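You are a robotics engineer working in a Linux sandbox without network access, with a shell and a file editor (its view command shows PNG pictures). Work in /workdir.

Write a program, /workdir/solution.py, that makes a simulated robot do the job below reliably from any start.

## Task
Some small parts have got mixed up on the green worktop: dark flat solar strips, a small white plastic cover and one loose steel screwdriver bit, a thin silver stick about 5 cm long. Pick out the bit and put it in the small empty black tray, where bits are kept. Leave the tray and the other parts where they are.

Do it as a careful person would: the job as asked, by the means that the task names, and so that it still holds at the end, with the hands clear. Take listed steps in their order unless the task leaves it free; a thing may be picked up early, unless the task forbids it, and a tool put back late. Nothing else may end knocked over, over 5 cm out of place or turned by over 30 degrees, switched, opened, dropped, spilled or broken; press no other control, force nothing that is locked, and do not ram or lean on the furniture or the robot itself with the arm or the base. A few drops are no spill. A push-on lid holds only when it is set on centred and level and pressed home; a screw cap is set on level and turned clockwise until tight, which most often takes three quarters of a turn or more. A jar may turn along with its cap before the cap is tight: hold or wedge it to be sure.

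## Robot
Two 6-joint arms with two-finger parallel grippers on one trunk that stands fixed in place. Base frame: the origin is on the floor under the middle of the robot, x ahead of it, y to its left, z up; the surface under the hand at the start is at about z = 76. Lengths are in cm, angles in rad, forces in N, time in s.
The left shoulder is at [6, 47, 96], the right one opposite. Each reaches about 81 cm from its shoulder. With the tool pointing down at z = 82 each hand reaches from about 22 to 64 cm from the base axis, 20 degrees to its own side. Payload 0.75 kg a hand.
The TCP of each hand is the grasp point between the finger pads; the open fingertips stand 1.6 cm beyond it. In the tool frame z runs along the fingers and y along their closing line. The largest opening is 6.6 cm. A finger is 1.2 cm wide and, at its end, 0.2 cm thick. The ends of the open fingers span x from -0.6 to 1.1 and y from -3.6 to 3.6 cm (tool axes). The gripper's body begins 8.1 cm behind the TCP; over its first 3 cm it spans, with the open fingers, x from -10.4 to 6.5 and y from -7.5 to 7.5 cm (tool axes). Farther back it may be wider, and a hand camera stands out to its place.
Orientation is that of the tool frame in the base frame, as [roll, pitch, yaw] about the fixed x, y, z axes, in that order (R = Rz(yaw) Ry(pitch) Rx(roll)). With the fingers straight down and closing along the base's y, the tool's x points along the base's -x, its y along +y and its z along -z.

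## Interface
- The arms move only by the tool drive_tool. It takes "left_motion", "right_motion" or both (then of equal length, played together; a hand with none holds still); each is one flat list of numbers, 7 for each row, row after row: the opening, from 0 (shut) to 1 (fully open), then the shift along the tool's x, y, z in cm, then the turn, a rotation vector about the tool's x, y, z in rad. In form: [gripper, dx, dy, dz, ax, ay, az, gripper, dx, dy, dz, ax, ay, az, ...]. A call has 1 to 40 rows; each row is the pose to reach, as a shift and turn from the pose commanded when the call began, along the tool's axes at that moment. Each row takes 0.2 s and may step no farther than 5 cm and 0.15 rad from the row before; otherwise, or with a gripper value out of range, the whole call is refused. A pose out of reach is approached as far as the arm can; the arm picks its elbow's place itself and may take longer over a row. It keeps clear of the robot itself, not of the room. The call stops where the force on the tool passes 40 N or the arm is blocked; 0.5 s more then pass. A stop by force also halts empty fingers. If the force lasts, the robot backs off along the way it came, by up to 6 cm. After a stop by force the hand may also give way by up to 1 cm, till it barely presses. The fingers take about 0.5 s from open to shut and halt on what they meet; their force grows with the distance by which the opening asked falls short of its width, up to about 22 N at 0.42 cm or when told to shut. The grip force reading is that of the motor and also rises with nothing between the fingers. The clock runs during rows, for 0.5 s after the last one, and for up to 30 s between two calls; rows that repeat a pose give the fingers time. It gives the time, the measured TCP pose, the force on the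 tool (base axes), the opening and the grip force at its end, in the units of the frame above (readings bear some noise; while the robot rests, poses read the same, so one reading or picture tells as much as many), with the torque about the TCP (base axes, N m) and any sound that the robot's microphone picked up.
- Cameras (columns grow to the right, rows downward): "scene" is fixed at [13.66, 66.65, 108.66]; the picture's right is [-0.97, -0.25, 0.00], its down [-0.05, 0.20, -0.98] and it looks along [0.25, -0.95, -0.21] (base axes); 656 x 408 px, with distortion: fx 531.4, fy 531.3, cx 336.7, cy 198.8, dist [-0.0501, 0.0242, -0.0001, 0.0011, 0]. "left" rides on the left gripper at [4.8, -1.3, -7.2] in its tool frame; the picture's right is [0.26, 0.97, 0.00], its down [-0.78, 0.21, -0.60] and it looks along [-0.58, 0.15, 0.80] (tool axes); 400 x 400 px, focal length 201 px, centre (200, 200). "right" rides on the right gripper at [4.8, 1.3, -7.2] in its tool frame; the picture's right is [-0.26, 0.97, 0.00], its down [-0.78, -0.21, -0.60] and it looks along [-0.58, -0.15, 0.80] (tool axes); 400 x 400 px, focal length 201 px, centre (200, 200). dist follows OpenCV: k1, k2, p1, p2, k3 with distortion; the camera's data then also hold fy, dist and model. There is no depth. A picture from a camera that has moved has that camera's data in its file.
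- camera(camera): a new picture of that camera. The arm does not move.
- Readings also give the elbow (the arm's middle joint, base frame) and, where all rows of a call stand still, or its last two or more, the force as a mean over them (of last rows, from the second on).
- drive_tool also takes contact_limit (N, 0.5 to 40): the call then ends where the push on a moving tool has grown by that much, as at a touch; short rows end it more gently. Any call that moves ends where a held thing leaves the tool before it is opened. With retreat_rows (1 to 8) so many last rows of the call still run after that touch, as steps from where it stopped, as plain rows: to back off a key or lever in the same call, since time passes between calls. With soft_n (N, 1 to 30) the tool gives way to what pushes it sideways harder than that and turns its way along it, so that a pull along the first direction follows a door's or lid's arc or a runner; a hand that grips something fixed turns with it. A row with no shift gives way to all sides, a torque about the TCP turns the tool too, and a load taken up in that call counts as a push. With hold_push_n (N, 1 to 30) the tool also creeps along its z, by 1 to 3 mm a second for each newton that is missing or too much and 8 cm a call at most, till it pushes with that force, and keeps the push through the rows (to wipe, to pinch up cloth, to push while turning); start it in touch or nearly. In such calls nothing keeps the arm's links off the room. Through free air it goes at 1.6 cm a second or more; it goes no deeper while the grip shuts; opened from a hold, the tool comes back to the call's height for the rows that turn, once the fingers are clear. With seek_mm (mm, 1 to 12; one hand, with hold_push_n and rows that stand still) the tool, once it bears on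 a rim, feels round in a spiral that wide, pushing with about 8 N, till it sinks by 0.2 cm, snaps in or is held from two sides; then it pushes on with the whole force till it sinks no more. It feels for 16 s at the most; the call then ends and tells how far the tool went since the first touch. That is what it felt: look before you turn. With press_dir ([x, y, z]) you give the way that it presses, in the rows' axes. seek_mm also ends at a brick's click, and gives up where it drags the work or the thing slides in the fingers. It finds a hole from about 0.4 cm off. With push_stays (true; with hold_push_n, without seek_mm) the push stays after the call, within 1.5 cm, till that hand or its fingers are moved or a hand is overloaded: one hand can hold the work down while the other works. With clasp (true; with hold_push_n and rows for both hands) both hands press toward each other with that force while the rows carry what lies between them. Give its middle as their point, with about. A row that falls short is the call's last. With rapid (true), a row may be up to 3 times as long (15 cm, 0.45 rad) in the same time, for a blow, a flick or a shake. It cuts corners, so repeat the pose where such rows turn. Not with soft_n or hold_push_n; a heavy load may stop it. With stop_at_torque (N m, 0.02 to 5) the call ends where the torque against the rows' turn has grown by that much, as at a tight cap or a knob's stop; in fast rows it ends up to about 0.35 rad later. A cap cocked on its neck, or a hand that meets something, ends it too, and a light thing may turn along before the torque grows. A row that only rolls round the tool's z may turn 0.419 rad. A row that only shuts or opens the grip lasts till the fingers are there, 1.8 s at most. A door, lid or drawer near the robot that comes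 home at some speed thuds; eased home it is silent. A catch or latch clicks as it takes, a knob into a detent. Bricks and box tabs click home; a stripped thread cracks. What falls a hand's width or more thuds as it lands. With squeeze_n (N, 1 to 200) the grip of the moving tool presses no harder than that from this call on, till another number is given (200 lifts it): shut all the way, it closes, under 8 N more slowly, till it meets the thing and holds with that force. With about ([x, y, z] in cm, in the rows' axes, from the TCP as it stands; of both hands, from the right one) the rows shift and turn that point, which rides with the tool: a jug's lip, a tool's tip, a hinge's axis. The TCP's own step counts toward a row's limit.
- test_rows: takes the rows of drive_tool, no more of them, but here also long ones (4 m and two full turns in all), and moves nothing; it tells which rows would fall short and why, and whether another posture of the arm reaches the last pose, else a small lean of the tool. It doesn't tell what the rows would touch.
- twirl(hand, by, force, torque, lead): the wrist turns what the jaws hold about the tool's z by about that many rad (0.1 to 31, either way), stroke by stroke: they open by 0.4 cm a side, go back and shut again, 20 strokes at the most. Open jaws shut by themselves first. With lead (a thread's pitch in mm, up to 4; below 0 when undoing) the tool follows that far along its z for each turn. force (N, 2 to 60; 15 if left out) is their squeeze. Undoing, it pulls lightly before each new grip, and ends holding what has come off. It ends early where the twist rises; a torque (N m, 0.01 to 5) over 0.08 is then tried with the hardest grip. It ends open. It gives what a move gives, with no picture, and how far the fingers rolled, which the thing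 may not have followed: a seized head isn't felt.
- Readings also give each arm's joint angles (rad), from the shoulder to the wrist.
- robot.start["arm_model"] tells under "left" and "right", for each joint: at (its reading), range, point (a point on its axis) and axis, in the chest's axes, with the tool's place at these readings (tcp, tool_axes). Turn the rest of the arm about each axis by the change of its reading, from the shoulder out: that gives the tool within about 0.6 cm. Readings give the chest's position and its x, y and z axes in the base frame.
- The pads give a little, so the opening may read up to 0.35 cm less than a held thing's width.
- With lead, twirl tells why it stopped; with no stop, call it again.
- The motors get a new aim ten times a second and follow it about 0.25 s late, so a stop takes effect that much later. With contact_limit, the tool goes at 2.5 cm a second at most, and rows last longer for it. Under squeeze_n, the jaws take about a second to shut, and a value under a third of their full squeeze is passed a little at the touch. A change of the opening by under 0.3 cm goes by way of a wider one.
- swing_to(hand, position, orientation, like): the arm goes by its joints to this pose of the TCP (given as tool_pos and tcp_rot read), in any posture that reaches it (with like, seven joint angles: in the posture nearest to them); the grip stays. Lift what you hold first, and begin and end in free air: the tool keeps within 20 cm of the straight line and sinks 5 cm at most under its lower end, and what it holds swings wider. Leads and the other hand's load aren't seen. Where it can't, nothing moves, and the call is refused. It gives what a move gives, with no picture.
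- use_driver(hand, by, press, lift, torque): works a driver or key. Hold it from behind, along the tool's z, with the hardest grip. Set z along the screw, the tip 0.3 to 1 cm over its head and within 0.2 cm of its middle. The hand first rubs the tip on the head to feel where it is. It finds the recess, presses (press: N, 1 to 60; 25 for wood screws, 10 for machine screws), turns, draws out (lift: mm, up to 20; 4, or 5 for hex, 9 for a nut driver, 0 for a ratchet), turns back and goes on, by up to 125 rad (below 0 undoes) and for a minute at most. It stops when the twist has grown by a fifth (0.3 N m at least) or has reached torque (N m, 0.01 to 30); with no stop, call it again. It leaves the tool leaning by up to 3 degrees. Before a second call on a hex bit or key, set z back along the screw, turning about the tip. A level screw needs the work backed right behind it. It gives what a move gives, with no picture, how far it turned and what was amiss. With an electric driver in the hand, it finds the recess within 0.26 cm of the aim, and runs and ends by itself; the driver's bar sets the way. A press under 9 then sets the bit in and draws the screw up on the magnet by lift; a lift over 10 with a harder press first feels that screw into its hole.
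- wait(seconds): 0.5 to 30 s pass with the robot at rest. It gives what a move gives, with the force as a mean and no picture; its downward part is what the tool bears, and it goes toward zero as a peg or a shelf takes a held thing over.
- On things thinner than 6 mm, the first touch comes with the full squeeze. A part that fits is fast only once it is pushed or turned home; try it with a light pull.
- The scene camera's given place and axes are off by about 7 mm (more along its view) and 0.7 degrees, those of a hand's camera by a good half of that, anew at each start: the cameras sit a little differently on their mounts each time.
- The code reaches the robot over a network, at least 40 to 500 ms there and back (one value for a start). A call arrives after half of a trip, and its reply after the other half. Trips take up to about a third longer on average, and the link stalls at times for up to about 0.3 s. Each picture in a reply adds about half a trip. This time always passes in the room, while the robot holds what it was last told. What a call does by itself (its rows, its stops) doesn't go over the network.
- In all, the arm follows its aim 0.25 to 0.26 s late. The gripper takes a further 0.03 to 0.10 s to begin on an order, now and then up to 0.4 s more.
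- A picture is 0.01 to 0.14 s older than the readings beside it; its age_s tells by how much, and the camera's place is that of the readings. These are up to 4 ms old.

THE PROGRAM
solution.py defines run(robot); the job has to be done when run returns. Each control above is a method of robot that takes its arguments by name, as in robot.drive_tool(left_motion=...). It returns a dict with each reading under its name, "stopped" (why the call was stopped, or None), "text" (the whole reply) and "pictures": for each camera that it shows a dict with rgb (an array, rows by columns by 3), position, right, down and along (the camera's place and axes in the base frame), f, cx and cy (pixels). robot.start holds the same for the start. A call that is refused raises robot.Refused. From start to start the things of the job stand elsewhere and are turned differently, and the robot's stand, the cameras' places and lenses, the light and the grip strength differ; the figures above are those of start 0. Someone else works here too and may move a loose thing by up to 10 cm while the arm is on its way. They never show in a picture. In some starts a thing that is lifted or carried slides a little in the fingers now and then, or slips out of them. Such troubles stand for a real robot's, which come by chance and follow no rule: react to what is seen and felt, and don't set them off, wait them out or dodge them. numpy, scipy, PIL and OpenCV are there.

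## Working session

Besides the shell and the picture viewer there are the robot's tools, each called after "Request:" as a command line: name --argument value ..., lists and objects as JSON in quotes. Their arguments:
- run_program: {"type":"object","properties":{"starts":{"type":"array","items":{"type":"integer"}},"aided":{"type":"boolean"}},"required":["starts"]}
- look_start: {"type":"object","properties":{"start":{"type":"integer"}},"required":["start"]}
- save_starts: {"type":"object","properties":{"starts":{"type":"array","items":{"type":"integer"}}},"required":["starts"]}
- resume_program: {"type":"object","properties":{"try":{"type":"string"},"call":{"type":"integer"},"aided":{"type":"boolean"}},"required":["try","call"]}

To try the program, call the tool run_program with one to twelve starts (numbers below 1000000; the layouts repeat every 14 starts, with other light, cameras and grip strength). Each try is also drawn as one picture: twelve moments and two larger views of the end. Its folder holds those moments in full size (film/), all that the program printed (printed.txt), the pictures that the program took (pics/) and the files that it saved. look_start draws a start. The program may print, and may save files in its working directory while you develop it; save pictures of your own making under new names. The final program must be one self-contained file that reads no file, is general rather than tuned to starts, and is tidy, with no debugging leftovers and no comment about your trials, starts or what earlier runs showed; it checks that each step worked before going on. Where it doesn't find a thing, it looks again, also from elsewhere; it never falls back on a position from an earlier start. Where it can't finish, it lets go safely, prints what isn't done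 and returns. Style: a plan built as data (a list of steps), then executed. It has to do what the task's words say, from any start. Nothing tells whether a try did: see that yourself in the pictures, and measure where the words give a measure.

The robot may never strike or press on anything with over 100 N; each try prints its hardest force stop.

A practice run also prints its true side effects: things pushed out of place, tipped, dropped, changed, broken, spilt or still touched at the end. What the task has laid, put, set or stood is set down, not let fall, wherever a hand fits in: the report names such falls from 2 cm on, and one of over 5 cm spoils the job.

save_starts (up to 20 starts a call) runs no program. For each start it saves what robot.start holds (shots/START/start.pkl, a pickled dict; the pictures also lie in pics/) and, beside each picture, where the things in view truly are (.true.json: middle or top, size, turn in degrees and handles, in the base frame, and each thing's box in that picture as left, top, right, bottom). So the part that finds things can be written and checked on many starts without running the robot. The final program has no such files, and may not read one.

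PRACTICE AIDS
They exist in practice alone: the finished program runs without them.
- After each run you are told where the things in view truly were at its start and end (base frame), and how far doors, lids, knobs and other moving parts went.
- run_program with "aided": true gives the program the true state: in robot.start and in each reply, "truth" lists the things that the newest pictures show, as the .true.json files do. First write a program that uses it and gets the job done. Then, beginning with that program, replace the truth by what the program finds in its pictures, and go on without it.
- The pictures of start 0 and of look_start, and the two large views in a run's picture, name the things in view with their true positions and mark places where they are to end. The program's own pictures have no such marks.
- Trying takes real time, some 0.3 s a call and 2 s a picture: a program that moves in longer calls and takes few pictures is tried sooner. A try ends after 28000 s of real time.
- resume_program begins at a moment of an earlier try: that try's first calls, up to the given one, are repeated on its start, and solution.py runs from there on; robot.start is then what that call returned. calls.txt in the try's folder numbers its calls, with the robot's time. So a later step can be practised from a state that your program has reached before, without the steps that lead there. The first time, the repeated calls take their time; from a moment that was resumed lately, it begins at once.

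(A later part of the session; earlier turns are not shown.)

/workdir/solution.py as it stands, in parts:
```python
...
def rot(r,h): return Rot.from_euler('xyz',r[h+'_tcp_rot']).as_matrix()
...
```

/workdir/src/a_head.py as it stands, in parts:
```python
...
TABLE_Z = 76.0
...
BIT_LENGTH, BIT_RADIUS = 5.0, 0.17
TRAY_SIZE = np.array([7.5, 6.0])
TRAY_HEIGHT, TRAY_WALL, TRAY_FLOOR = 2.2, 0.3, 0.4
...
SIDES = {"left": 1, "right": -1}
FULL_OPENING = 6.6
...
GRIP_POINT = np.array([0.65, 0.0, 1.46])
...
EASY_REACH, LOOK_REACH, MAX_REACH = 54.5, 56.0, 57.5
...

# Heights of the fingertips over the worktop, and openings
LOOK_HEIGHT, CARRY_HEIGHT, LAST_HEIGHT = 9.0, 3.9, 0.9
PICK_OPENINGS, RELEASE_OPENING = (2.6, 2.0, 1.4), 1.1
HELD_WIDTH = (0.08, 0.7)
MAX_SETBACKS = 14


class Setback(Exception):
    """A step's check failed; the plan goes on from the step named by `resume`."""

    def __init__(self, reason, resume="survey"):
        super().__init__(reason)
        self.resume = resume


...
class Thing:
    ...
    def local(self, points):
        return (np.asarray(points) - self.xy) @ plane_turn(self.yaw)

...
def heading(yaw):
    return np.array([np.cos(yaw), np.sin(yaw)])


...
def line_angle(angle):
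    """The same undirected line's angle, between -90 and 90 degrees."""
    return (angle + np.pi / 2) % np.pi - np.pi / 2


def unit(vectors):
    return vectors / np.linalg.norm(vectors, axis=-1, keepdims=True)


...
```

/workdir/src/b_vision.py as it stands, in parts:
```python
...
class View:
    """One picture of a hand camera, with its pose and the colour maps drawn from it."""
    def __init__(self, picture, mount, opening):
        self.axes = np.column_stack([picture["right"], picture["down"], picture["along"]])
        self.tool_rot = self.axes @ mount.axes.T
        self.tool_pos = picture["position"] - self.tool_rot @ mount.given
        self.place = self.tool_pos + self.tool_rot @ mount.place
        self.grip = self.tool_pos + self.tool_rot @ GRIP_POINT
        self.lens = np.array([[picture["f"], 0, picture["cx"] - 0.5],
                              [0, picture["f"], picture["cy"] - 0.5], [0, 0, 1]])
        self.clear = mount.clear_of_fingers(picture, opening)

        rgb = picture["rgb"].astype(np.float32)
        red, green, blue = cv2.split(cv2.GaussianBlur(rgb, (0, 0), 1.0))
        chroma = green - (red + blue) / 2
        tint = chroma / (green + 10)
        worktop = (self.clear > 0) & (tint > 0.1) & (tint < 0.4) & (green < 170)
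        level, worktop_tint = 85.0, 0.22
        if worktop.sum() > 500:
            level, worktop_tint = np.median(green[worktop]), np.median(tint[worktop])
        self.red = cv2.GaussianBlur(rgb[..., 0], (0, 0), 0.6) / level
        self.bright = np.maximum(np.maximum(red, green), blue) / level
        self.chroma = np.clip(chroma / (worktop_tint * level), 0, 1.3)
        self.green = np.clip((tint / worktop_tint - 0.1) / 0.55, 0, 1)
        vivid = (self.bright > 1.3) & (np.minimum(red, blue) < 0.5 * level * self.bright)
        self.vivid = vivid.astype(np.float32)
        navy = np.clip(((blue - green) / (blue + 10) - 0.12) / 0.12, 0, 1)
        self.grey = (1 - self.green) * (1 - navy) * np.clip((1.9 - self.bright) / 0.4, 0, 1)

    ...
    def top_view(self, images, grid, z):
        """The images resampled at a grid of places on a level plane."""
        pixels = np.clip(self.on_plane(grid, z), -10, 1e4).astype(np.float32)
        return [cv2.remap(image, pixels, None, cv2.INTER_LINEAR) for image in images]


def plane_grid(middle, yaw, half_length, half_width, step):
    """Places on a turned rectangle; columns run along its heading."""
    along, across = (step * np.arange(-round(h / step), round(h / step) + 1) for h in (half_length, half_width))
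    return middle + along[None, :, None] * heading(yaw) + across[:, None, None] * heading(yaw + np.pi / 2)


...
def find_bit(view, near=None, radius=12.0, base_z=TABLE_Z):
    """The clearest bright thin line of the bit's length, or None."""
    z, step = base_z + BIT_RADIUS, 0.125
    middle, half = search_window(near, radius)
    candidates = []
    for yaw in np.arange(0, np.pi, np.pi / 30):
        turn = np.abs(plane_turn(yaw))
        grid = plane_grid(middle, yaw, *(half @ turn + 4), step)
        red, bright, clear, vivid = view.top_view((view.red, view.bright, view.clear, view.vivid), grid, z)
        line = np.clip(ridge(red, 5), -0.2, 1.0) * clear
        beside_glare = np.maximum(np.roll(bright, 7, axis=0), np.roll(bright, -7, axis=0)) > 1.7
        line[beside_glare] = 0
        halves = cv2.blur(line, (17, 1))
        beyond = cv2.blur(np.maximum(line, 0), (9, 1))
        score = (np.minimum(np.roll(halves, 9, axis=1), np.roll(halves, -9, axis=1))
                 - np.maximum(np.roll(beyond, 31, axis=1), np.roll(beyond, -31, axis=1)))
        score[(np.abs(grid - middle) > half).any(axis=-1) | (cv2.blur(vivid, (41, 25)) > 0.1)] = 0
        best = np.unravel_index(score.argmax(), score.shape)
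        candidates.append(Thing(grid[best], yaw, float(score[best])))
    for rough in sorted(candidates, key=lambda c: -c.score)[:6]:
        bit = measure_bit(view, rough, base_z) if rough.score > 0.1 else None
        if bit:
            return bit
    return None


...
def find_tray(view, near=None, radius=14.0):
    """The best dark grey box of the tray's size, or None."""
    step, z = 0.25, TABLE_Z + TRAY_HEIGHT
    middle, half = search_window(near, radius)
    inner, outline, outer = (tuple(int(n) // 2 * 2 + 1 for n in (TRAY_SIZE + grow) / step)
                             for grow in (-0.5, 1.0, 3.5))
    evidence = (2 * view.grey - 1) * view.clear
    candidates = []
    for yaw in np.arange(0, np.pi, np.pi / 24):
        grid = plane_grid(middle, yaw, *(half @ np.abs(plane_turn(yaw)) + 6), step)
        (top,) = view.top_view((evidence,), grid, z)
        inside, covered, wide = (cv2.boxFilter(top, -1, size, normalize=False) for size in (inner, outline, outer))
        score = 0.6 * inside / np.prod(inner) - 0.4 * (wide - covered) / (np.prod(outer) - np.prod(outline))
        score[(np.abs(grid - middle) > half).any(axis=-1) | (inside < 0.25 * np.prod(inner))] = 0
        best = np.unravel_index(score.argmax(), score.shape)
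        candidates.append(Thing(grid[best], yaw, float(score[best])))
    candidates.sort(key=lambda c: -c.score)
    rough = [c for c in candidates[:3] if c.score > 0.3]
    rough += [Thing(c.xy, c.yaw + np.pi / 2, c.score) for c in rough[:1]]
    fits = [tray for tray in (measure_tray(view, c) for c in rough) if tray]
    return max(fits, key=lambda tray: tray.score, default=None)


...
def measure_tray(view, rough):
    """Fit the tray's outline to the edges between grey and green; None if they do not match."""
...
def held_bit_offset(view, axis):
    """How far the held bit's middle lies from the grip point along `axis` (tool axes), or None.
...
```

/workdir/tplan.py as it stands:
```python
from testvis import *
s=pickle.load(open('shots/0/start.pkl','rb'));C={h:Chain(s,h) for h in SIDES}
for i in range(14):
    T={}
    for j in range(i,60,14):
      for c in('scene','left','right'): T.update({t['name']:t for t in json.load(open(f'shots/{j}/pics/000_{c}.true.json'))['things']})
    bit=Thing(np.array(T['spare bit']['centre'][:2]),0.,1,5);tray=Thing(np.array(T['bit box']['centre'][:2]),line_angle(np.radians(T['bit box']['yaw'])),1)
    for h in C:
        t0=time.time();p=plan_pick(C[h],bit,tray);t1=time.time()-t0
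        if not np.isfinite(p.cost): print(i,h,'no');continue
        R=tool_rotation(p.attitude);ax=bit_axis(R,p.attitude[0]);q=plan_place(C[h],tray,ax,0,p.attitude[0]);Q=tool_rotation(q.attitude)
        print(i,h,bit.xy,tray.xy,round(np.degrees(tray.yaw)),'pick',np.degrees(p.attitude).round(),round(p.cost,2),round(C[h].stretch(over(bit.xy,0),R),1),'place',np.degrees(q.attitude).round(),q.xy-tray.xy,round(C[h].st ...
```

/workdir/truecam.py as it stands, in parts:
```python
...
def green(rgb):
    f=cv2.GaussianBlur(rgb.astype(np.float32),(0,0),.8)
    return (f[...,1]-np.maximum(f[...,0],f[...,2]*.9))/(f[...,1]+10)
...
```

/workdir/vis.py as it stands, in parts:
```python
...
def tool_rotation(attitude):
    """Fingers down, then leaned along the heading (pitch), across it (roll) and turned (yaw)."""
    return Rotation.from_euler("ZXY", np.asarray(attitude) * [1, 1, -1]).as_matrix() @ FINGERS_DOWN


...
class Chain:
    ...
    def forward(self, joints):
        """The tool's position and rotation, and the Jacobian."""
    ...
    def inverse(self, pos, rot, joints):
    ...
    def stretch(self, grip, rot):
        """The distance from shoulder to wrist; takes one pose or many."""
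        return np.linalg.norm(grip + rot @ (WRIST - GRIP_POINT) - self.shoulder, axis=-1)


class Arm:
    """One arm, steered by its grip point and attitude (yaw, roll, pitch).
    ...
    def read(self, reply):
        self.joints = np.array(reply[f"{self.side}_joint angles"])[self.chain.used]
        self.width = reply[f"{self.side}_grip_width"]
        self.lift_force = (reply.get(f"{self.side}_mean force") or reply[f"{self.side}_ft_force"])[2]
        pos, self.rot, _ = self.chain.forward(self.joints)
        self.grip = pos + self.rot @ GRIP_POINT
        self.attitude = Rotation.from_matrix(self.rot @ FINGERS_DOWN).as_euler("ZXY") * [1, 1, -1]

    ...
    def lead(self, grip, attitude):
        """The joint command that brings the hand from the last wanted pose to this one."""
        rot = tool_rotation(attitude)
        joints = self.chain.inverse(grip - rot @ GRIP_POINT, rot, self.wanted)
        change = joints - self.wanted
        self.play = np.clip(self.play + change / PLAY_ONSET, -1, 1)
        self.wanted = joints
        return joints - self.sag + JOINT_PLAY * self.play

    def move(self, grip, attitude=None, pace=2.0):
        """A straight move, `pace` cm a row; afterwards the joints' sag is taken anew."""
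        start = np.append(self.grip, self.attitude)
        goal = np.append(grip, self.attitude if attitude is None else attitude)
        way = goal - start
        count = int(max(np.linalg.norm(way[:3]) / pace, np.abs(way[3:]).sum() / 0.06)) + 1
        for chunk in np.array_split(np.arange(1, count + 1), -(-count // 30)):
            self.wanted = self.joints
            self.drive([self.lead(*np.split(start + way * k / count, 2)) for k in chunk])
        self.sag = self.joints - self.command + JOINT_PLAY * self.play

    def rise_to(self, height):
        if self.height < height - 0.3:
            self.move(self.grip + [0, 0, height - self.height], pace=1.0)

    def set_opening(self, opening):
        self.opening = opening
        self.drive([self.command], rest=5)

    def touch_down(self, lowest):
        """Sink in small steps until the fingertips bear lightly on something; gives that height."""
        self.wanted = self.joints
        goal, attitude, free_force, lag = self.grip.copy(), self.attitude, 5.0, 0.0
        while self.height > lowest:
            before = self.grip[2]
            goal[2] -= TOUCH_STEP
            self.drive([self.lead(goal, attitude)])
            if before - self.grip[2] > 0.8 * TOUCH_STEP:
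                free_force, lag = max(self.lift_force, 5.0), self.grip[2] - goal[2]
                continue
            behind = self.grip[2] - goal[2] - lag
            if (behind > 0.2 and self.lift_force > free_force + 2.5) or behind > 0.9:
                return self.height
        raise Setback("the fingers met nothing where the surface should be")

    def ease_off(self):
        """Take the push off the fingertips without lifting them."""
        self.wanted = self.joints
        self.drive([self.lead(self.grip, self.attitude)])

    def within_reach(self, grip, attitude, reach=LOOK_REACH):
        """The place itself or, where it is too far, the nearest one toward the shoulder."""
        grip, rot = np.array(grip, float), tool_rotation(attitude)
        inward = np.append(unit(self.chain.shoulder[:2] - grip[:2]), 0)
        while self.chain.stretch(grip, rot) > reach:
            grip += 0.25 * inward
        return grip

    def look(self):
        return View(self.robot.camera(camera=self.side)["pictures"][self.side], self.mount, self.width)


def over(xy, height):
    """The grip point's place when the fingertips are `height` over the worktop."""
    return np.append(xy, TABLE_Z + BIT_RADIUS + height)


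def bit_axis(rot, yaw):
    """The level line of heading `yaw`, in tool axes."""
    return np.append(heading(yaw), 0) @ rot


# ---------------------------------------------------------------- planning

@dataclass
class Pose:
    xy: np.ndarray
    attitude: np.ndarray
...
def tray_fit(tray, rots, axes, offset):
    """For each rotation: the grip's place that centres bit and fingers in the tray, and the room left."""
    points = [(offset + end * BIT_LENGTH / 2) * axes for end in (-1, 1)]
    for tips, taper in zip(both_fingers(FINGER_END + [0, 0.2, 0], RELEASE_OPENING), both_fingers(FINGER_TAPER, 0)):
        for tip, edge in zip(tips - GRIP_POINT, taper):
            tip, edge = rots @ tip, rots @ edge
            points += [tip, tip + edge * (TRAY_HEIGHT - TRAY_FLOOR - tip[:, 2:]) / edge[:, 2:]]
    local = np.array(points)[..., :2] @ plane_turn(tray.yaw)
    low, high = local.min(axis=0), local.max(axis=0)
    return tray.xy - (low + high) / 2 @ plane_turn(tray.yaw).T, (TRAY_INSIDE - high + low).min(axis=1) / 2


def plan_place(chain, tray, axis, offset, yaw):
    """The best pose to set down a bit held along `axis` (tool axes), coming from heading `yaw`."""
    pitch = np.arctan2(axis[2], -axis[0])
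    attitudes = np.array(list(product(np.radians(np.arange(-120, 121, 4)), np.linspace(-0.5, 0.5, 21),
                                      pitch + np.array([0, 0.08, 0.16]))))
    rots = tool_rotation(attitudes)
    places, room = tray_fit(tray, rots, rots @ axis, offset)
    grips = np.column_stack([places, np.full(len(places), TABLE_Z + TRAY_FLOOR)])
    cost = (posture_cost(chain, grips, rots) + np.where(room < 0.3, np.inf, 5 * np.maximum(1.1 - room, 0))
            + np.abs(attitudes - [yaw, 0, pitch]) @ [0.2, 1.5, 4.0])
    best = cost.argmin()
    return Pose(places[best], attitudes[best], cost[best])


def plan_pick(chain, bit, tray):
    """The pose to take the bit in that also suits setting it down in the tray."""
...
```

```bash
cd /workdir && cat > src/d_job.py <<'E'


def free_grip(view, bit):
    """The widest opening, and the place along the bit, at which both fingers meet bare worktop."""
    for opening, shift in product(PICK_OPENINGS, (0.0, -1.0, 1.0)):
        grid = plane_grid(bit.xy + shift * heading(bit.yaw), bit.yaw, 1.0, opening / 2 + 0.9, 0.1)
        (green,) = view.top_view((view.green,), grid, TABLE_Z)
        if (green[np.abs(bit.local(grid)[..., 1]) > 0.55] < 0.3).mean() < 0.06:
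            return opening, shift
    return PICK_OPENINGS[-1], 0.0


def lies_in(view, bit, tray):
    """Whether both ends of the bit show on the tray's floor, through its opening."""
    ends = np.column_stack([bit.ends(), [bit.base_z + BIT_RADIUS] * 2])
    sight = ends - view.place
    crossings = [view.place + sight * (tray.base_z + rise - view.place[2]) / sight[:, 2:]
                 for rise in (TRAY_FLOOR + BIT_RADIUS, TRAY_HEIGHT)]
    return bool((np.abs(tray.local(np.array(crossings)[..., :2])) < TRAY_SIZE / 2).all())


def clearest(things):
    return max(filter(None, things), key=lambda thing: thing.score, default=None)


def has_moved(before, now):
    return np.linalg.norm(now.xy - before.xy) > 3.0 or abs(line_angle(now.yaw - before.yaw)) > 0.3


# ---------------------------------------------------------------- the job

class Job:
    """What is known so far, and the steps of the plan. Each step checks its own outcome."""

    def __init__(self, robot):
        self.arms = [Arm(robot, side) for side in SIDES]
        self.arm, self.other = self.arms
        self.bit = self.tray = self.pick = self.place = None
        self.shift = self.offset = 0.0
        self.axis = None

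    def free_hands(self):
        """Set a bit that is still held back where it was taken, and lift both hands clear."""
        if self.arm.holding:
            self.arm.rise_to(CARRY_HEIGHT)
            self.arm.move(over(self.pick.xy, RIM_HEIGHT), self.pick.attitude, CARRY_PACE)
            self.arm.touch_down()
            self.let_go()
        for arm in self.arms:
            arm.rise_to(LOOK_HEIGHT)

    def survey(self):
        """Look with both hands, from one pair of places after another, till bit and tray are seen."""
        bits, trays = [], []
        for pose in SURVEY_POSES:
            for arm in sorted(self.arms, key=lambda arm: arm.sign * arm.grip[1]):
                arm.watch_from(*pose)
            for view in [arm.look() for arm in self.arms]:
                bits.append(find_bit(view))
                trays.append(find_tray(view))
            self.bit, self.tray = clearest(bits), clearest(trays)
            if self.bit and self.tray and min(self.bit.score, self.tray.score) > SURE:
                return
        if not (self.bit and self.tray):
            raise Setback(f"the {'tray' if self.bit else 'bit'} was not found")

    def choose_hand(self):
        picks = {arm: plan_pick(arm.chain, self.bit, self.tray) for arm in self.arms}
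        self.arm, self.other = sorted(self.arms, key=lambda arm: picks[arm].cost)
        self.pick = picks[self.arm]
        if np.isinf(self.pick.cost):
            raise Setback("neither hand reaches the bit")
        self.other.watch_from(*PARK_POSE)

    def see_bit(self, view, radius, resume):
        """Take the bit's place anew, with its heading along the hand's."""
        bit = find_bit(view, self.bit.xy, radius, self.bit.base_z)
        if not bit:
            raise Setback("the bit is not where it was", resume)
        bit.yaw = self.arm.attitude[0] + line_angle(bit.yaw - self.arm.attitude[0])
        moved, self.bit = has_moved(self.bit, bit), bit
        if moved:
            raise Setback("the bit has been moved", "choose a hand")

    def hover(self):
        self.arm.opening = FULL_OPENING
        view = self.arm.look_at(self.pick.xy, self.pick.attitude, LOOK_HEIGHT)
        self.see_bit(view, 12.0, "free the hands")
        tray = find_tray(view, self.tray.xy)
        if tray and tray.score > SURE:
            self.tray = tray
        if tray and lies_in(view, self.bit, tray):
            raise Setback("the bit lies in the tray already", "check")
        self.arm.opening, self.shift = free_grip(view, self.bit)
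        self.pick = plan_pick(self.arm.chain, self.bit, self.tray)
        if np.isinf(self.pick.cost):
            raise Setback("the bit is out of this hand's reach", "choose a hand")

    def aim_at_bit(self, height, tolerance):
        arm, pick = self.arm, self.pick
        for _ in range(MAX_CORRECTIONS):
            pick.xy = self.bit.xy + self.shift * heading(self.bit.yaw)
            pick.attitude[0] += line_angle(self.bit.yaw - pick.attitude[0])
            arm.move(over(pick.xy, height), pick.attitude, NEAR_PACE)
            self.see_bit(arm.look(), 3.5, "hover")
            along, across = self.bit.local(arm.grip[:2]) - [self.shift, 0]
            if np.hypot(along / 2, across) < tolerance and abs(self.bit.yaw - arm.attitude[0]) < 0.1:
                return
        raise Setback("the fingers do not line up with the bit", "hover")

    def touch_worktop(self):
        arm = self.arm
        if arm.touch_down() > TRAY_FLOOR + 0.8:
            raise Setback("the fingers landed on something", "hover")
        self.see_bit(arm.look(), 3.5, "hover")
        along, across = self.bit.local(arm.grip[:2])
        if abs(across) > arm.width / 2 - 0.2 or abs(along) > 1.8:
            raise Setback("the bit is not between the fingers", "hover")
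        self.offset = -along

    def grip(self):
        arm, opening = self.arm, self.arm.opening
        arm.set_opening(0)
        if not arm.holding:
            arm.set_opening(opening)
            raise Setback("the fingers did not shut on the bit", "hover")
        self.axis = bit_axis(arm.rot, arm.attitude[0])

    def check_hold(self, view=None):
        """The bit must still be in the fingers; a picture tells how far it has slid."""
        if not self.arm.holding:
            raise Setback("the bit slipped out")
        offset = view and held_bit_offset(view, self.axis)
        if offset is not None:
            self.offset = offset

    def lift(self):
        self.arm.rise_to(CARRY_HEIGHT)
        self.check_hold(self.arm.look())

    def plan_place(self):
        self.place = plan_place(self.arm.chain, self.tray, self.axis, self.offset, self.arm.attitude[0])
        if np.isinf(self.place.cost):
            raise Setback("the tray is out of reach with this hold")

    def carry(self):
        self.plan_place()
        view = self.arm.look_at(self.place.xy, self.place.attitude, CARRY_HEIGHT, CARRY_PACE)
        self.check_hold(view)
        tray = find_tray(view, self.tray.xy)
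        if not tray or tray.score < SURE:
            tray = clearest([tray, find_tray(self.other.look(), self.tray.xy)])
        if not tray:
            raise Setback("the tray is not where it was")
        moved, self.tray = has_moved(self.tray, tray), tray
        if moved:
            raise Setback("the tray has been moved", "carry")
        self.plan_place()

    def aim_at_tray(self, height, tolerance):
        arm, place = self.arm, self.place
        for _ in range(MAX_CORRECTIONS):
            arm.move(over(place.xy, height), place.attitude, NEAR_PACE)
            view = arm.look()
            self.check_hold(view)
            tray = measure_tray(view, self.tray)
            if not tray or has_moved(self.tray, tray):
                raise Setback("the tray is not under the hand", "carry")
            self.tray = tray
            (place.xy,), _ = tray_fit(tray, arm.rot[None], (arm.rot @ self.axis)[None], self.offset)
            if np.linalg.norm(place.xy - arm.grip[:2]) < tolerance:
                return
        raise Setback("the bit does not line up with the tray", "carry")

    def let_go(self):
        self.arm.ease_off()
        self.arm.set_opening(RELEASE_OPENING)
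        if self.arm.width < HELD_WIDTH[1]:
            raise Setback("the fingers did not open")

    def set_down(self):
        if self.arm.touch_down() > TRAY_FLOOR + 0.9:
            raise Setback("the hand stopped short of the tray's floor", "carry")
        self.let_go()
        self.arm.rise_to(CARRY_HEIGHT)

    def check(self):
        """Look into the tray, from other sides if need be, till the bit is seen lying in it."""
        arm = self.arm
        outward = self.tray.xy - arm.chain.shoulder[:2]
        facing = np.arctan2(outward[1], outward[0])
        for attitude in (arm.attitude, *([facing + turn, 0, 0.2] for turn in (0, -0.8, 0.8))):
            view = arm.look_at(self.tray.xy, attitude, LOOK_HEIGHT)
            tray = find_tray(view, self.tray.xy)
            bit = tray and find_bit(view, tray.xy, 4.0, tray.base_z + TRAY_FLOOR)
            if bit and lies_in(view, bit, tray):
                return
        raise Setback("the bit is not seen lying in the tray")

    def withdraw(self):
        for arm in self.arms:
            arm.watch_from(*PARK_POSE)


PLAN = [
    ("free the hands", Job.free_hands),
    ("survey", Job.survey),
    ("choose a hand", Job.choose_hand),
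    ("hover", Job.hover),
    ("aim at the bit", Job.aim_at_bit, RIM_HEIGHT, 0.6),
    ("straddle the bit", Job.aim_at_bit, LAST_HEIGHT, 0.4),
    ("touch the worktop", Job.touch_worktop),
    ("grip", Job.grip),
    ("lift", Job.lift),
    ("carry", Job.carry),
    ("aim at the tray", Job.aim_at_tray, RIM_HEIGHT, 0.4),
    ("enter the tray", Job.aim_at_tray, TRAY_FLOOR + LAST_HEIGHT, 0.5),
    ("set down", Job.set_down),
    ("check", Job.check),
    ("withdraw", Job.withdraw),
]
WIND_UP = [
    ("free the hands", Job.free_hands),
    ("withdraw", Job.withdraw),
]


def execute(plan, job, setbacks_allowed):
    """Run the steps in order, going back after a setback. Tells whether the plan got to its end."""
    names = [step[0] for step in plan]
    index = 0
    while index < len(plan):
        name, action, *arguments = plan[index]
        try:
            action(job, *arguments)
            index += 1
        except Setback as setback:
            print(f"{name}: {setback}")
            setbacks_allowed -= 1
            if setbacks_allowed < 0:
                return False
            index = names.index(setback.resume)
    return True


def run(robot):
    job = Job(robot)
    if execute(PLAN, job, MAX_SETBACKS):
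        print("Done: the bit lies in the tray.")
    else:
        execute(WIND_UP, job, 3)
        print("Not done: the bit has not been seen lying in the tray.")
E
python - <<'E'
a=open('/workdir/src/a_head.py').read()
a=a.replace('''# Heights of the fingertips over the worktop, and openings
LOOK_HEIGHT, CARRY_HEIGHT, LAST_HEIGHT = 9.0, 3.9, 0.9
PICK_OPENINGS, RELEASE_OPENING = (2.6, 2.0, 1.4), 1.1
HELD_WIDTH = (0.08, 0.7)
MAX_SETBACKS = 14
''','''# Heights of the fingertips over the worktop, openings, and cm per row
LOOK_HEIGHT, CARRY_HEIGHT, RIM_HEIGHT, LAST_HEIGHT = 9.0, 3.9, 3.3, 0.9
PICK_OPENINGS, RELEASE_OPENING = (2.6, 2.0, 1.4), 1.0
HELD_WIDTH = (0.08, 0.7)
FREE_PACE, CARRY_PACE, NEAR_PACE = 2.2, 1.4, 0.9

# Places to watch the worktop from: x, y to the hand's own side, height, inward turn, pitch
SURVEY_POSES = [(30.5, 13, 24, 0.45, 0.3), (27, 15, 20, 0.6, 0.1), (40, 14, 20, 0.45, 0.3),
                (33, 22, 22, 0.0, 0.25), (42, 22, 18, 1.3, 0.25)]
PARK_POSE = (31, 29, 25, 1.0, 0.35)

FAINT, SURE = 0.3, 0.55
MAX_CORRECTIONS, MAX_SETBACKS = 5, 14
''').replace('resume="survey"','resume="free the hands"')
open('/workdir/src/a_head.py','w').write(a)
b=open('/workdir/src/b_vision.py').read()
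b=b.replace("if rough.score > 0.1 else None","if rough.score > FAINT else None").replace("if c.score > 0.3]","if c.score > FAINT]")
b=b.replace("        self.grip = self.tool_pos + self.tool_rot @ GRIP_POINT\n","        self.grip = self.tool_pos + self.tool_rot @ GRIP_POINT\n")
open('/workdir/src/b_vision.py','w').write(b)
c=open('/workdir/src/c_arm.py').read()
c=c.replace('''        pos, self.rot, _ = self.chain.forward(self.joints)
        self.grip = pos + self.rot @ GRIP_POINT
''','''        pos = np.array(reply[f"{self.side}_tool_pos"])
        modelled, self.rot, _ = self.chain.forward(self.joints)
        self.model_error = pos - modelled
        self.grip = pos + self.rot @ GRIP_POINT
''')
c=c.replace("self.chain.inverse(grip - rot @ GRIP_POINT, rot, self.wanted)","self.chain.inverse(grip - rot @ GRIP_POINT - self.model_error, rot, self.wanted)")
c=c.replace("pace=2.0):","pace=FREE_PACE):").replace("height - self.height], pace=1.0)","height - self.height], pace=NEAR_PACE)")
c=c.replace("def touch_down(self, lowest):","def touch_down(self):").replace("while self.height > lowest:","while self.height > -1.5:")
c=c[:c.index("    def within_reach")]+'''    def look(self):
        return View(self.robot.camera(camera=self.side)["pictures"][self.side], self.mount, self.width)

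    def look_at(self, xy, attitude, height, pace=FREE_PACE):
        """Look down on a place from `height`, or from as near to it as the arm reaches with ease."""
        self.rise_to(height)
        grip = over(xy - 0.7 * height * np.tan(attitude[2]) * heading(attitude[0]), height)
        while self.chain.stretch(grip, tool_rotation(attitude)) > LOOK_REACH:
            grip[:2] += 0.25 * unit(self.chain.shoulder[:2] - grip[:2])
        self.move(grip, attitude, pace)
        return self.look()

    def watch_from(self, x, y, height, turn, pitch):
        self.rise_to(LOOK_HEIGHT)
        self.opening = FULL_OPENING
        self.move(over([x, self.sign * y], height), [-self.sign * turn, 0, pitch])


'''+c[c.index("def over("):]
c=c.replace("FINGER_END + [0, 0.2, 0]","FINGER_END + [0, 0.05, 0]")
open('/workdir/src/c_arm.py','w').write(c)
E
cat > src/z_dev.py <<'E'


# ======== dev logging
import pickle as _pk
np.set_printoptions(suppress=True, precision=2, linewidth=200)
_LOG=[];_TXT=[];_ST={'step':''}
def _p(*a): _TXT.append(' '.join(str(x) for x in a))
class _Proxy:
    def __init__(s,r): s._r=r;s.start=r.start;s.Refused=r.Refused
    def __getattr__(s,n):
        def f(**k):
            r=getattr(s._r,n)(**k);_ST['r']=r
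            if 'time_s' in r:_ST['t']=r['time_s']
            _LOG.append(dict(call=n,kw=k,r=r,step=_ST['step']));return r
        return f
def _wrap(o,n,after):
    f=getattr(o,n) if not isinstance(o,dict) else o[n]
    def g(*a,**k):
        r=f(*a,**k);after(r,*a,**k);return r
    if isinstance(o,dict):o[n]=g
    else:setattr(o,n,g)
def _mv(r,s,grip,attitude=None,pace=None):
    _p('   move',s.side,'#',len(_LOG),'t',_ST['t'],np.array(grip),'err',s.grip-grip,'att',s.attitude,'e',None if attitude is None else s.attitude-attitude,'sag',(s.sag*1000).round(),'Fz',s.lift_force,'w',s.width,'d %.1f'%s.chain.stretch(s.grip,s.rot))
_wrap(Arm,'move',_mv)
def _dr(r,s,commands,rest=2):
    if len(commands)==1:_p('      row h %.2f'%s.height,s.grip[:2],'Fz',s.lift_force,'w',s.width)
_wrap(Arm,'drive',_dr)
def _th(n):
    def f(r,v,*a,**k):
        _p('     ',n,None if r is None else (r.xy,round(np.degrees(r.yaw)),'s %.2f L %.1f z %.1f'%(r.score,r.length,r.base_z-76)));_LOG[-1].setdefault('det',[]).append((n,r and dict(vars(r))))
    return f
for _n in('find_bit','find_tray','measure_tray'):_wrap(globals(),_n,_th(_n))
_wrap(globals(),'held_bit_offset',lambda r,*a:_p('      offset',r))
_wrap(globals(),'free_grip',lambda r,*a:_p('      free',r))
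def _lk(r,s):
    _LOG[-1].update(side=s.side,width=s.width,mount=s.mount.place)
    T=_ST['r'].get('truth')
    if T:_p('      truth',[(t['name'],t['centre'],t['yaw']) for t in T if t['name'] in('spare bit','bit box')])
_wrap(Arm,'look',_lk)
def _step(n,f):
    def g(*a):
        _ST['step']=n;_p(n)
        try:f(*a)
        except Setback as e:_p('  SETBACK',e);raise
    return g
PLAN=[(s[0],_step(s[0],s[1]),*s[2:]) for s in PLAN]
_run=run
def run(robot):
    try:_run(_Proxy(robot))
    finally:
        open('dev.txt','w').write('\n'.join(_TXT)+'\n');_pk.dump(_LOG,open('log.pkl','wb'))
E
cat > build.sh <<'E'
#!/bin/sh
cd /workdir
cat src/a_head.py src/b_vision.py src/c_arm.py src/d_job.py > vis.py
if [ "$1" = dev ]; then cat vis.py src/z_dev.py > solution.py; else cp vis.py solution.py; fi
python -c "import solution"
E
chmod +x build.sh; ./build.sh dev; python tplan.py | awk 'NR<=28' | cut -c1-170
```

```text
0 left [38.5  2. ] [46.3  6.8] -71 pick [0. 0. 9.] 0.73 54.1 place [-52.   0.   9.] [0.01 0.  ] 54.4 [1.05] 0.1
0 right [38.5  2. ] [46.3  6.8] -71 pick [ 0.  0. 34.] 5.27 53.3 place [76.  0. 34.] [0.5  0.49] 57.5 [0.7] 0.08
1 left [33.5  2. ] [41.7  0.9] -8 pick [0. 0. 9.] 0.84 51.5 place [ 8. -9.  9.] [-0.05 -0.35] 54.6 [1.05] 0.09
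1 right [33.5  2. ] [41.7  0.9] -8 pick [ 0.  0. 17.] 1.23 53.7 place [ 8.  6. 17.] [0.06 0.41] 54.7 [1.03] 0.09
2 left [38.5 -3. ] [46.5 -7.7] -75 pick [ 0.  0. 34.] 3.69 54.2 place [-60.   0.  34.] [0.5  0.12] 56.8 [0.94] 0.09
2 right [38.5 -3. ] [46.5 -7.7] -75 pick [0. 0. 9.] 0.89 53.3 place [88. -3.  9.] [0.13 0.03] 54.0 [1.06] 0.09
3 left [38.5  7. ] [48.4 14.7] 9 pick [0. 0. 9.] 0.53 50.0 place [-8.  0.  9.] [ 0.   -0.01] 51.1 [1.06] 0.09
3 right [38.5  7. ] [48.4 14.7] 9 pick [ 0. 11. 23.] 22.7 55.8 place [-120.  -29.   23.] [-1.47 -0.03] 82.9 [0.42] 0.09
4 left [38.5 -3. ] [48.  -1.2] 5 pick [ 0.  0. 32.] 2.74 54.6 place [-24.   0.  32.] [ 0.2  -0.57] 55.0 [0.85] 0.08
4 right [38.5 -3. ] [48.  -1.2] 5 pick [ 0.  0. 26.] 1.44 50.0 place [20.  0. 26.] [-0.03  0.32] 54.8 [1.03] 0.08
5 left [38.5 -3. ] [47.1 -3. ] 53 pick [ 0. -9. 14.] 4.75 54.5 place [-120.   20.   14.] [ 0.86 -0.65] 57.5 [0.93] 0.08
5 right [38.5 -3. ] [47.1 -3. ] 53 pick [ 0.  0. 17.] 1.0 51.5 place [36.  3. 17.] [ 0.04 -0.03] 54.4 [1.06] 0.09
6 left [33.5  7. ] [41.5  1.6] -66 pick [ 0.  0. 11.] 0.77 46.6 place [-48.   0.  11.] [0.06 0.03] 54.1 [1.06] 0.08
6 right [33.5  7. ] [41.5  1.6] -66 pick [ 0.  9. 26.] 2.65 54.4 place [100.  -3.  26.] [0.41 0.18] 54.2 [1.02] 0.08
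7 left [33.5  2. ] [43.4 14. ] -16 pick [0. 0. 9.] 0.57 51.5 place [0. 0. 9.] [0.   0.01] 48.0 [1.05] 0.08
7 right [33.5  2. ] [43.4 14. ] -16 pick [ 0.  0. 11.] 20.42 54.5 place [-120.  -29.   11.] [-1.47  0.42] 75.6 [0.27] 0.08
8 left [33.5 -3. ] [ 42.5 -17.9] -44 pick [ 0.  0. 17.] 20.62 54.5 place [-120.  -29.   17.] [-1.    0.73] 79.5 [0.11] 0.08
8 right [33.5 -3. ] [ 42.5 -17.9] -44 pick [0. 0. 9.] 0.66 50.6 place [-28.   0.   9.] [0.01 0.01] 45.8 [1.05] 0.07
9 left [33.5 -3. ] [ 43.1 -10.5] 85 pick [ 0.  0. 32.] 4.83 52.8 place [-72.   0.  36.] [ 0.65 -0.27] 57.4 [0.82] 0.08
9 right [33.5 -3. ] [ 43.1 -10.5] 85 pick [0. 0. 9.] 0.74 50.6 place [68.  0.  9.] [ 0.01 -0.  ] 49.8 [1.06] 0.08
10 left [33.5 -3. ] [43.   0.7] 2 pick [ 0.  0. 20.] 1.07 54.1 place [-16.   0.  20.] [ 0.01 -0.23] 54.1 [1.04] 0.09
10 right [33.5 -3. ] [43.   0.7] 2 pick [ 0.  0. 11.] 1.22 50.1 place [-12.  14.  11.] [-0.02  0.56] 54.6 [1.02] 0.08
11 left [38.5  7. ] [48.4 17. ] 18 pick [0. 0. 9.] 0.5 50.0 place [0. 0. 9.] [ 0.   -0.01] 49.9 [1.06] 0.08
11 right [38.5  7. ] [48.4 17. ] 18 pick [ 0. 11. 23.] 22.7 55.8 place [-120.  -29.   23.] [-1.34  0.07] 84.8 [0.34] 0.08
12 left [43.5  2. ] [52.1  7.1] -16 pick [ 0.  0. 20.] 1.09 54.5 place [-32.   0.  20.] [-0.06 -0.21] 54.4 [1.05] 0.08
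12 right [43.5  2. ] [52.1  7.1] -16 pick [ 0.  6. 29.] 21.78 54.7 place [-120.  -29.   29.] [-1.95  0.56] 81.7 [0.27] 0.08
13 left [38.5  2. ] [47.3  5.9] -88 pick [ 0.  0. 14.] 1.02 52.9 place [-72.   0.  14.] [0.12 0.  ] 54.3 [1.05] 0.09
13 right [38.5  2. ] [47.3  5.9] -88 pick [ 0.  0. 32.] 3.86 53.7 place [68.  0. 32.] [0.54 0.09] 57.4 [0.88] 0.08
```

Request:
run_program --starts '[0,4,12]' --aided true

```text
start 0: the program ran to its end; ended at 77 s after 51 calls; force stops 0; side effects: none; picture: runs/006_start0/film.png
truly, at the start (base frame, cm): spare bit middle [38.5, 2.0, 76.2], turned -90.0 degrees; bit box middle [46.3, 6.8, 77.1], turned 109.0 degrees; plug cover middle [39.0, -11.5, 76.2], turned -70.0 degrees; solar panel middle [37.0, -5.5, 76.1], turned 15.0 degrees; yellow-ringed torch plug slider middle [57.2, -20.3, 78.9], slid to 0.0 (shut 0.0, open 1.6); green-ringed torch middle [63.5, -11.5, 78.3], turned -92.0 degrees; solar panel middle [37.0, 9.5, 76.1], turned -20.0 degrees; yellow-ringed torch middle [63.5, -20.0, 78.3], turned 93.0 degrees; unscrewed torch middle [63.0, -1.0, 78.3], turned -89.0 degrees; yellow-ringed torch switch middle [65.7, -19.9, 80.4], slid to -0.0 (shut 0.0, open 0.5); solar panel middle [39.0, 15.0, 76.1], turned 10.0 degrees; unscrewed torch middle [63.0, 7.5, 78.3], turned -94.0 degrees; lens ring middle [71.5, -11.7, 79.1], turned -92.0 degrees; lens ring middle [71.5, -19.6, 79.1], turned 93.0 degrees; wiping cloth middle [60.8, -36.5, 76.1], its own corners [[53.7, -29.9, 76.1], [54.6, -42.5, 76.3], [67.0, -42.8, 76.4], [66.3, -30.2, 76.2]], 100% lying open; unscrewed torch middle [63.0, 16.0, 78.3], turned -86.0 degrees
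truly, at the end (base frame, cm): spare bit middle [47.0, 6.9, 76.6], turned -143.0 degrees; bit box middle [46.8, 6.6, 77.1], turned 109.0 degrees; solar panel middle [39.0, 15.0, 76.1], turned 10.0 degrees; plug cover middle [39.0, -11.5, 76.2], turned -70.0 degrees; solar panel middle [37.0, 9.5, 76.1], turned -20.0 degrees; solar panel middle [37.0, -5.5, 76.1], turned 15.0 degrees; wiping cloth middle [60.8, -36.5, 76.1], its own corners [[53.7, -29.9, 76.1], [54.6, -42.5, 76.3], [67.0, -42.8, 76.4], [66.3, -30.2, 76.2]], 100% lying open; yellow-ringed torch middle [63.5, -20.0, 78.3], turned 93.0 degrees; yellow-ringed torch switch middle [65.7, -19.9, 80.4], slid to -0.0 (shut 0.0, open 0.5); unscrewed torch middle [63.0, 16.0, 78.3], turned -86.0 degrees; green-ringed torch middle [63.5, -11.5, 78.3], turned -92.0 degrees
truly, parts that move: yellow-ringed torch plug slider slides from 0 (shut) to 16 (open) mm: 0 at the start, 0 to 0 on the way, 0 at the end; yellow-ringed torch switch slides from 0 (shut) to 5 (open) mm: -0 at the start, -0 to -0 on the way, -0 at the end; torch plug slider slides from 0 (shut) to 16 (open) mm: 0 at the start, 0 to 0 on the way, 0 at the end
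carry: the tray has been moved
carry: the tray has been moved
Done: the bit lies in the tray.

start 4: the program ran to its end; ended at 136 s after 79 calls; force stops 1, the hardest at 40 N; side effects: none; picture: runs/006_start4/film.png
truly, at the start (base frame, cm): spare bit middle [38.5, -3.0, 76.2], turned -90.0 degrees; bit box middle [48.0, -1.2, 77.1], turned -175.0 degrees; plug cover middle [39.0, -16.5, 76.2], turned -70.0 degrees; solar panel middle [37.0, -10.5, 76.1], turned 15.0 degrees; yellow-ringed torch plug slider middle [57.2, -25.3, 78.9], slid to 0.0 (shut 0.0, open 1.6); solar panel middle [39.0, 10.0, 76.1], turned 10.0 degrees; solar panel middle [37.0, 4.5, 76.1], turned -20.0 degrees; yellow-ringed torch middle [63.5, -25.0, 78.3], turned 93.0 degrees; green-ringed torch middle [63.5, -16.5, 78.3], turned -92.0 degrees; yellow-ringed torch switch middle [65.7, -24.9, 80.4], slid to -0.0 (shut 0.0, open 0.5); unscrewed torch middle [63.0, -6.0, 78.3], turned -89.0 degrees; wiping cloth middle [60.7, -41.5, 76.1], its own corners [[53.7, -34.9, 76.1], [54.6, -47.5, 76.3], [67.0, -47.8, 76.4], [66.3, -35.2, 76.2]], 100% lying open; fitted reflector middle [70.1, -24.7, 78.8], turned 93.0 degrees; fitted reflector middle [70.1, -16.7, 78.8], turned -92.0 degrees; unscrewed torch middle [63.0, 11.0, 78.3], turned -86.0 degrees; lens ring middle [71.5, -24.6, 79.1], turned 93.0 degrees
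truly, at the end (base frame, cm): spare bit middle [48.0, -1.4, 76.6], turned -73.0 degrees; bit box middle [48.1, -1.5, 77.1], turned -175.0 degrees; plug cover middle [39.0, -16.5, 76.2], turned -70.0 degrees; solar panel middle [37.0, -10.5, 76.1], turned 15.0 degrees; solar panel middle [39.0, 10.0, 76.1], turned 10.0 degrees; yellow-ringed torch plug slider middle [57.2, -25.3, 78.9], slid to 0.0 (shut 0.0, open 1.6); solar panel middle [37.0, 4.5, 76.1], turned -20.0 degrees; yellow-ringed torch middle [63.5, -25.0, 78.3], turned 93.0 degrees; yellow-ringed torch switch middle [65.7, -24.9, 80.4], slid to -0.0 (shut 0.0, open 0.5); green-ringed torch middle [63.5, -16.5, 78.3], turned -92.0 degrees; wiping cloth middle [60.7, -41.5, 76.1], its own corners [[53.7, -34.9, 76.1], [54.6, -47.5, 76.3], [67.0, -47.8, 76.4], [66.3, -35.2, 76.2]], 100% lying open; unscrewed torch middle [63.0, 11.0, 78.3], turned -86.0 degrees
truly, parts that move: yellow-ringed torch plug slider slides from 0 (shut) to 16 (open) mm: 0 at the start, 0 to 0 on the way, 0 at the end; yellow-ringed torch switch slides from 0 (shut) to 5 (open) mm: -0 at the start, -0 to -0 on the way, -0 at the end
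grip: stopped in row 1 (right hand): the force on the tool passed its limit at 40 N (the readings are from after the stop); the commanded pose is now the measured one
Done: the bit lies in the tray.

start 12: the program ran to its end; ended at 65 s after 42 calls; force stops 0; side effects: none; picture: runs/006_start12/film.png
truly, at the start (base frame, cm): spare bit middle [43.5, 2.0, 76.2], turned -90.0 degrees; bit box middle [52.1, 7.1, 77.1], turned 164.0 degrees; solar panel middle [44.0, 15.0, 76.1], turned 10.0 degrees; solar panel middle [42.0, -5.5, 76.1], turned 15.0 degrees; solar panel middle [42.0, 9.5, 76.1], turned -20.0 degrees; plug cover middle [44.0, -11.5, 76.2], turned -70.0 degrees; unscrewed torch middle [68.0, 16.0, 78.3], turned -86.0 degrees; unscrewed torch middle [68.0, 7.5, 78.3], turned -94.0 degrees; green-ringed torch middle [68.5, -11.5, 78.3], turned -92.0 degrees; unscrewed torch middle [68.0, -1.0, 78.3], turned -89.0 degrees; yellow-ringed torch middle [68.5, -20.0, 78.3], turned 93.0 degrees
truly, at the end (base frame, cm): spare bit middle [52.0, 7.3, 76.6], turned 59.0 degrees; bit box middle [52.5, 7.2, 77.1], turned 164.0 degrees; solar panel middle [44.0, 15.0, 76.1], turned 10.0 degrees; plug cover middle [44.0, -11.5, 76.2], turned -70.0 degrees; solar panel middle [42.0, 9.5, 76.1], turned -20.0 degrees; solar panel middle [42.0, -5.5, 76.1], turned 15.0 degrees; wiping cloth middle [65.8, -36.5, 76.1], its own corners [[58.8, -29.9, 76.1], [59.6, -42.5, 76.3], [72.0, -42.8, 76.4], [71.4, -30.2, 76.2]], 100% lying open; yellow-ringed torch middle [68.5, -20.0, 78.3], turned 93.0 degrees
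truly, parts that move: torch plug slider slides from 0 (shut) to 16 (open) mm: 0 at the start, 0 to 0 on the way, 0 at the end
Done: the bit lies in the tray.
```

```bash
cd /workdir && cat runs/006_start12/dev.txt | cut -c1-210
```

```text
free the hands
survey
   move right # 1 t 3.7 [ 30.5  -13.   100.17] err [-0.15  0.06 -0.2 ] att [ 0.45 -0.    0.3 ] e [-0. -0.  0.] sag [ 5. 25.  8. -5. -1.  7.] Fz 2.94 w 6.6 d 44.4
   move left # 2 t 7.3 [ 30.5   13.   100.17] err [ 0.06  0.01 -0.29] att [-0.45  0.    0.29] e [-0.    0.   -0.01] sag [ -6.  31.   6.   8.   3. -12.] Fz 4.43 w 6.6 d 44.6
      truth [('spare bit', [43.5, 2.0, 76.2], -90.0), ('bit box', [52.1, 7.1, 77.1], 164.0)]
      truth [('spare bit', [43.5, 2.0, 76.2], -90.0), ('bit box', [52.1, 7.1, 77.1], 164.0)]
      find_bit (array([43.62,  2.8 ]), -2, 's 0.97 L 5.3 z 0.0')
      measure_tray (array([53.05,  7.35]), -19, 's 0.91 L 7.5 z -0.7')
      measure_tray (array([53.04,  7.36]), -19, 's 0.91 L 7.5 z -0.6')
      measure_tray (array([53.04,  7.36]), -19, 's 0.91 L 7.5 z -0.6')
      measure_tray None
      find_tray (array([53.05,  7.35]), -19, 's 0.91 L 7.5 z -0.7')
      find_bit (array([42.62,  2.08]), -1, 's 0.89 L 5.1 z 0.0')
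      measure_tray (array([51.69,  7.52]), -19, 's 0.56 L 7.5 z -0.9')
      measure_tray (array([51.69,  7.52]), -19, 's 0.56 L 7.5 z -0.9')
      measure_tray (array([51.69,  7.52]), -19, 's 0.56 L 7.5 z -0.9')
      measure_tray (array([52.53,  8.04]), 72, 's 0.35 L 7.5 z -0.9')
      find_tray (array([51.69,  7.52]), -19, 's 0.56 L 7.5 z -0.9')
choose a hand
   move right # 5 t 14.0 [ 31.   -29.   101.17] err [-0.18 -0.27  0.36] att [ 1.   -0.01  0.36] e [ 0.   -0.01  0.01] sag [  3.   7.  13. -10.   2.   2.] Fz 2.53 w 6.6 d 35.4
hover
   move left # 6 t 17.0 [41.33  2.88 85.17] err [-0.19  0.03  0.2 ] att [-0.03 -0.01  0.36] e [ 0.   -0.01  0.01] sag [-2. 19. 19.  4. -4.  2.] Fz -0.26 w 6.6 d 53.0
      truth [('spare bit', [43.5, 2.0, 76.2], -90.0), ('bit box', [52.1, 7.1, 77.1], 164.0)]
      find_bit (array([43.97,  2.56]), -2, 's 1.00 L 5.3 z 0.0')
      measure_tray (array([53.16,  7.6 ]), -18, 's 0.71 L 7.5 z -0.1')
      measure_tray (array([53.16,  7.6 ]), -18, 's 0.70 L 7.5 z -0.1')
      measure_tray (array([53.15,  7.6 ]), -18, 's 0.70 L 7.5 z -0.1')
      measure_tray None
      find_tray (array([53.16,  7.6 ]), -18, 's 0.71 L 7.5 z -0.1')
      free (2.6, 0.0)
aim at the bit
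   move left # 8 t 20.3 [43.97  2.56 79.47] err [-0.07 -0.05 -0.23] att [-0.03  0.    0.35] e [-0.  0. -0.] sag [-0. 25. 17.  2. -2.  3.] Fz 3.57 w 2.6 d 54.4
      truth [('spare bit', [43.5, 2.0, 76.2], -90.0), ('bit box', [52.1, 7.1, 77.1], 164.0)]
      find_bit (array([43.93,  2.44]), -2, 's 0.99 L 5.3 z 0.0')
straddle the bit
   move left # 10 t 22.1 [43.93  2.44 77.07] err [ 0.04  0.04 -0.04] att [-0.04  0.    0.35] e [-0.  0. -0.] sag [-2. 29. 11.  7.  1. -4.] Fz 5.48 w 2.6 d 54.3
      truth [('spare bit', [43.5, 2.0, 76.2], -90.0), ('bit box', [52.1, 7.1, 77.1], 164.0)]
      find_bit (array([43.93,  2.37]), -2, 's 0.95 L 5.4 z 0.0')
touch the worktop
      row h 0.52 [43.91  2.56] Fz 5.24 w 2.6
      row h 0.34 [44.01  2.58] Fz 4.77 w 2.6
      row h 0.19 [44.01  2.57] Fz 6.65 w 2.58
      row h 0.20 [44.1   2.39] Fz 7.45 w 2.64
      row h 0.19 [44.11  2.38] Fz 12.95 w 2.66
      truth [('spare bit', [43.5, 2.0, 76.2], -90.0), ('bit box', [52.1, 7.1, 77.1], 164.0)]
      find_bit (array([43.98,  2.33]), -2, 's 0.95 L 5.5 z 0.0')
grip
      row h 0.14 [44.24  2.61] Fz 12.06 w 0.24
lift
   move left # 19 t 32.5 [44.24  2.61 80.07] err [-0.03  0.21 -0.57] att [-0.03  0.01  0.36] e None sag [-2. 40. 12.  1.  2. -0.] Fz -9.48 w 0.24 d 54.4
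      truth [('spare bit', [43.5, 2.7, 80.0], -64.0), ('bit box', [52.1, 7.1, 77.1], 164.0)]
      offset -0.240000000000002
carry
      row h 3.92 [44.21  2.79] Fz -9.45 w 0.24
   move left # 21 t 33.9 [44.21  2.82 80.07] err [ 0.   -0.02  0.02] att [-0.03  0.01  0.36] e None sag [-2. 40. 11.  2.  1.  0.] Fz -9.45 w 0.24 d 54.4
   move left # 22 t 36.2 [52.32  7.4  80.07] err [ 0.19 -0.05  0.61] att [-0.   -0.16  0.36] e [-0.   -0.01  0.01] sag [-6. 30.  6.  7.  6. -6.] Fz 2.61 w 0.24 d 54.0
      truth [('spare bit', [51.9, 7.4, 81.3], -78.0), ('bit box', [52.1, 7.1, 77.1], 164.0)]
      offset -0.20000000000000195
      measure_tray (array([52.26,  7.46]), -19, 's 0.78 L 7.5 z -0.2')
      measure_tray (array([52.26,  7.46]), -19, 's 0.78 L 7.5 z -0.1')
      measure_tray (array([52.26,  7.46]), -19, 's 0.78 L 7.5 z -0.1')
      measure_tray None
      find_tray (array([52.26,  7.46]), -19, 's 0.78 L 7.5 z -0.2')
aim at the tray
   move left # 24 t 40.3 [52.37  7.18 79.47] err [-0.03 -0.22  0.07] att [-0.63  0.    0.36] e [-0.    0.    0.01] sag [-1. 31.  6. -1. -0.  2.] Fz 2.49 w 0.24 d 54.4
      truth [('spare bit', [51.9, 7.2, 80.2], -78.0), ('bit box', [52.1, 7.1, 77.1], 164.0)]
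      offset -0.20000000000000195
      measure_tray (array([52.28,  7.34]), -19, 's 0.67 L 7.5 z -0.2')
enter the tray
   move left # 26 t 42.1 [52.39  7.06 77.47] err [-0.12  0.04  0.03] att [-0.63 -0.    0.36] e [-0. -0. -0.] sag [-0. 28. 14.  0. -3. -1.] Fz 4.97 w 0.24 d 54.3
      truth [('spare bit', [51.8, 7.4, 78.1], -83.0), ('bit box', [52.1, 7.1, 77.1], 164.0)]
      offset -0.240000000000002
      measure_tray (array([52.27,  7.26]), -19, 's 0.55 L 7.5 z -0.2')
set down
      row h 0.95 [52.24  7.17] Fz 5.49 w 0.24
      row h 0.83 [52.29  6.87] Fz 4.43 w 0.24
      row h 0.35 [52.19  7.11] Fz 4.32 w 0.24
      row h 0.34 [52.21  7.11] Fz 6.74 w 0.24
      row h 0.33 [52.33  6.98] Fz 6.0 w 0.24
      row h 0.34 [52.46  6.9 ] Fz 7.36 w 0.24
      row h 0.30 [52.53  6.81] Fz 9.45 w 0.24
      row h 0.31 [52.53  6.81] Fz 6.24 w 0.24
      row h 0.33 [52.51  6.82] Fz 5.62 w 1.03
   move left # 37 t 55.6 [52.51  6.82 80.07] err [-0.15  0.01 -0.79] att [-0.64  0.    0.35] e None sag [ 3. 45.  6. -3.  3. -0.] Fz -9.3 w 1.04 d 54.7
check
   move left # 38 t 58.0 [52.36  6.83 85.17] err [ 0.03 -0.09  0.06] att [-0.63  0.    0.35] e None sag [ 3. 46.  1. -3.  4.  3.] Fz -9.29 w 1.04 d 55.5
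   move left # 39 t 59.4 [50.42  8.63 85.17] err [ 0.18  0.11 -0.15] att [-0.64  0.01  0.35] e [ 0.    0.   -0.01] sag [-0. 54. -8. -2. 10. -0.] Fz -2.53 w 1.04 d 53.0
      truth [('spare bit', [52.0, 7.3, 76.6], 59.0), ('bit box', [52.5, 7.2, 77.1], 164.0)]
      measure_tray (array([52.67,  7.62]), -19, 's 0.92 L 7.5 z -0.4')
      measure_tray (array([52.67,  7.62]), -19, 's 0.92 L 7.5 z -0.4')
      measure_tray (array([52.67,  7.62]), -19, 's 0.92 L 7.5 z -0.4')
      measure_tray None
      find_tray (array([52.67,  7.62]), -19, 's 0.92 L 7.5 z -0.4')
      find_bit (array([52.36,  7.57]), -34, 's 0.79 L 5.0 z 0.0')
withdraw
   move left # 41 t 63.9 [ 31.    29.   101.17] err [-0.36  0.17  0.74] att [-1.    0.01  0.38] e [0.   0.01 0.03] sag [-1. 17.  2. -0.  7.  2.] Fz 3.51 w 6.53 d 35.2
      row h 24.92 [ 31.14 -28.82] Fz -4.66 w 6.6
   move right # 42 t 65.1 [ 31.   -29.   101.17] err [ 0.14  0.18 -0.08] att [1.   0.   0.35] e [-0.  0.  0.] sag [ 5. 12. 11. -9. -4.  7.] Fz -4.66 w 6.6 d 35.5
```

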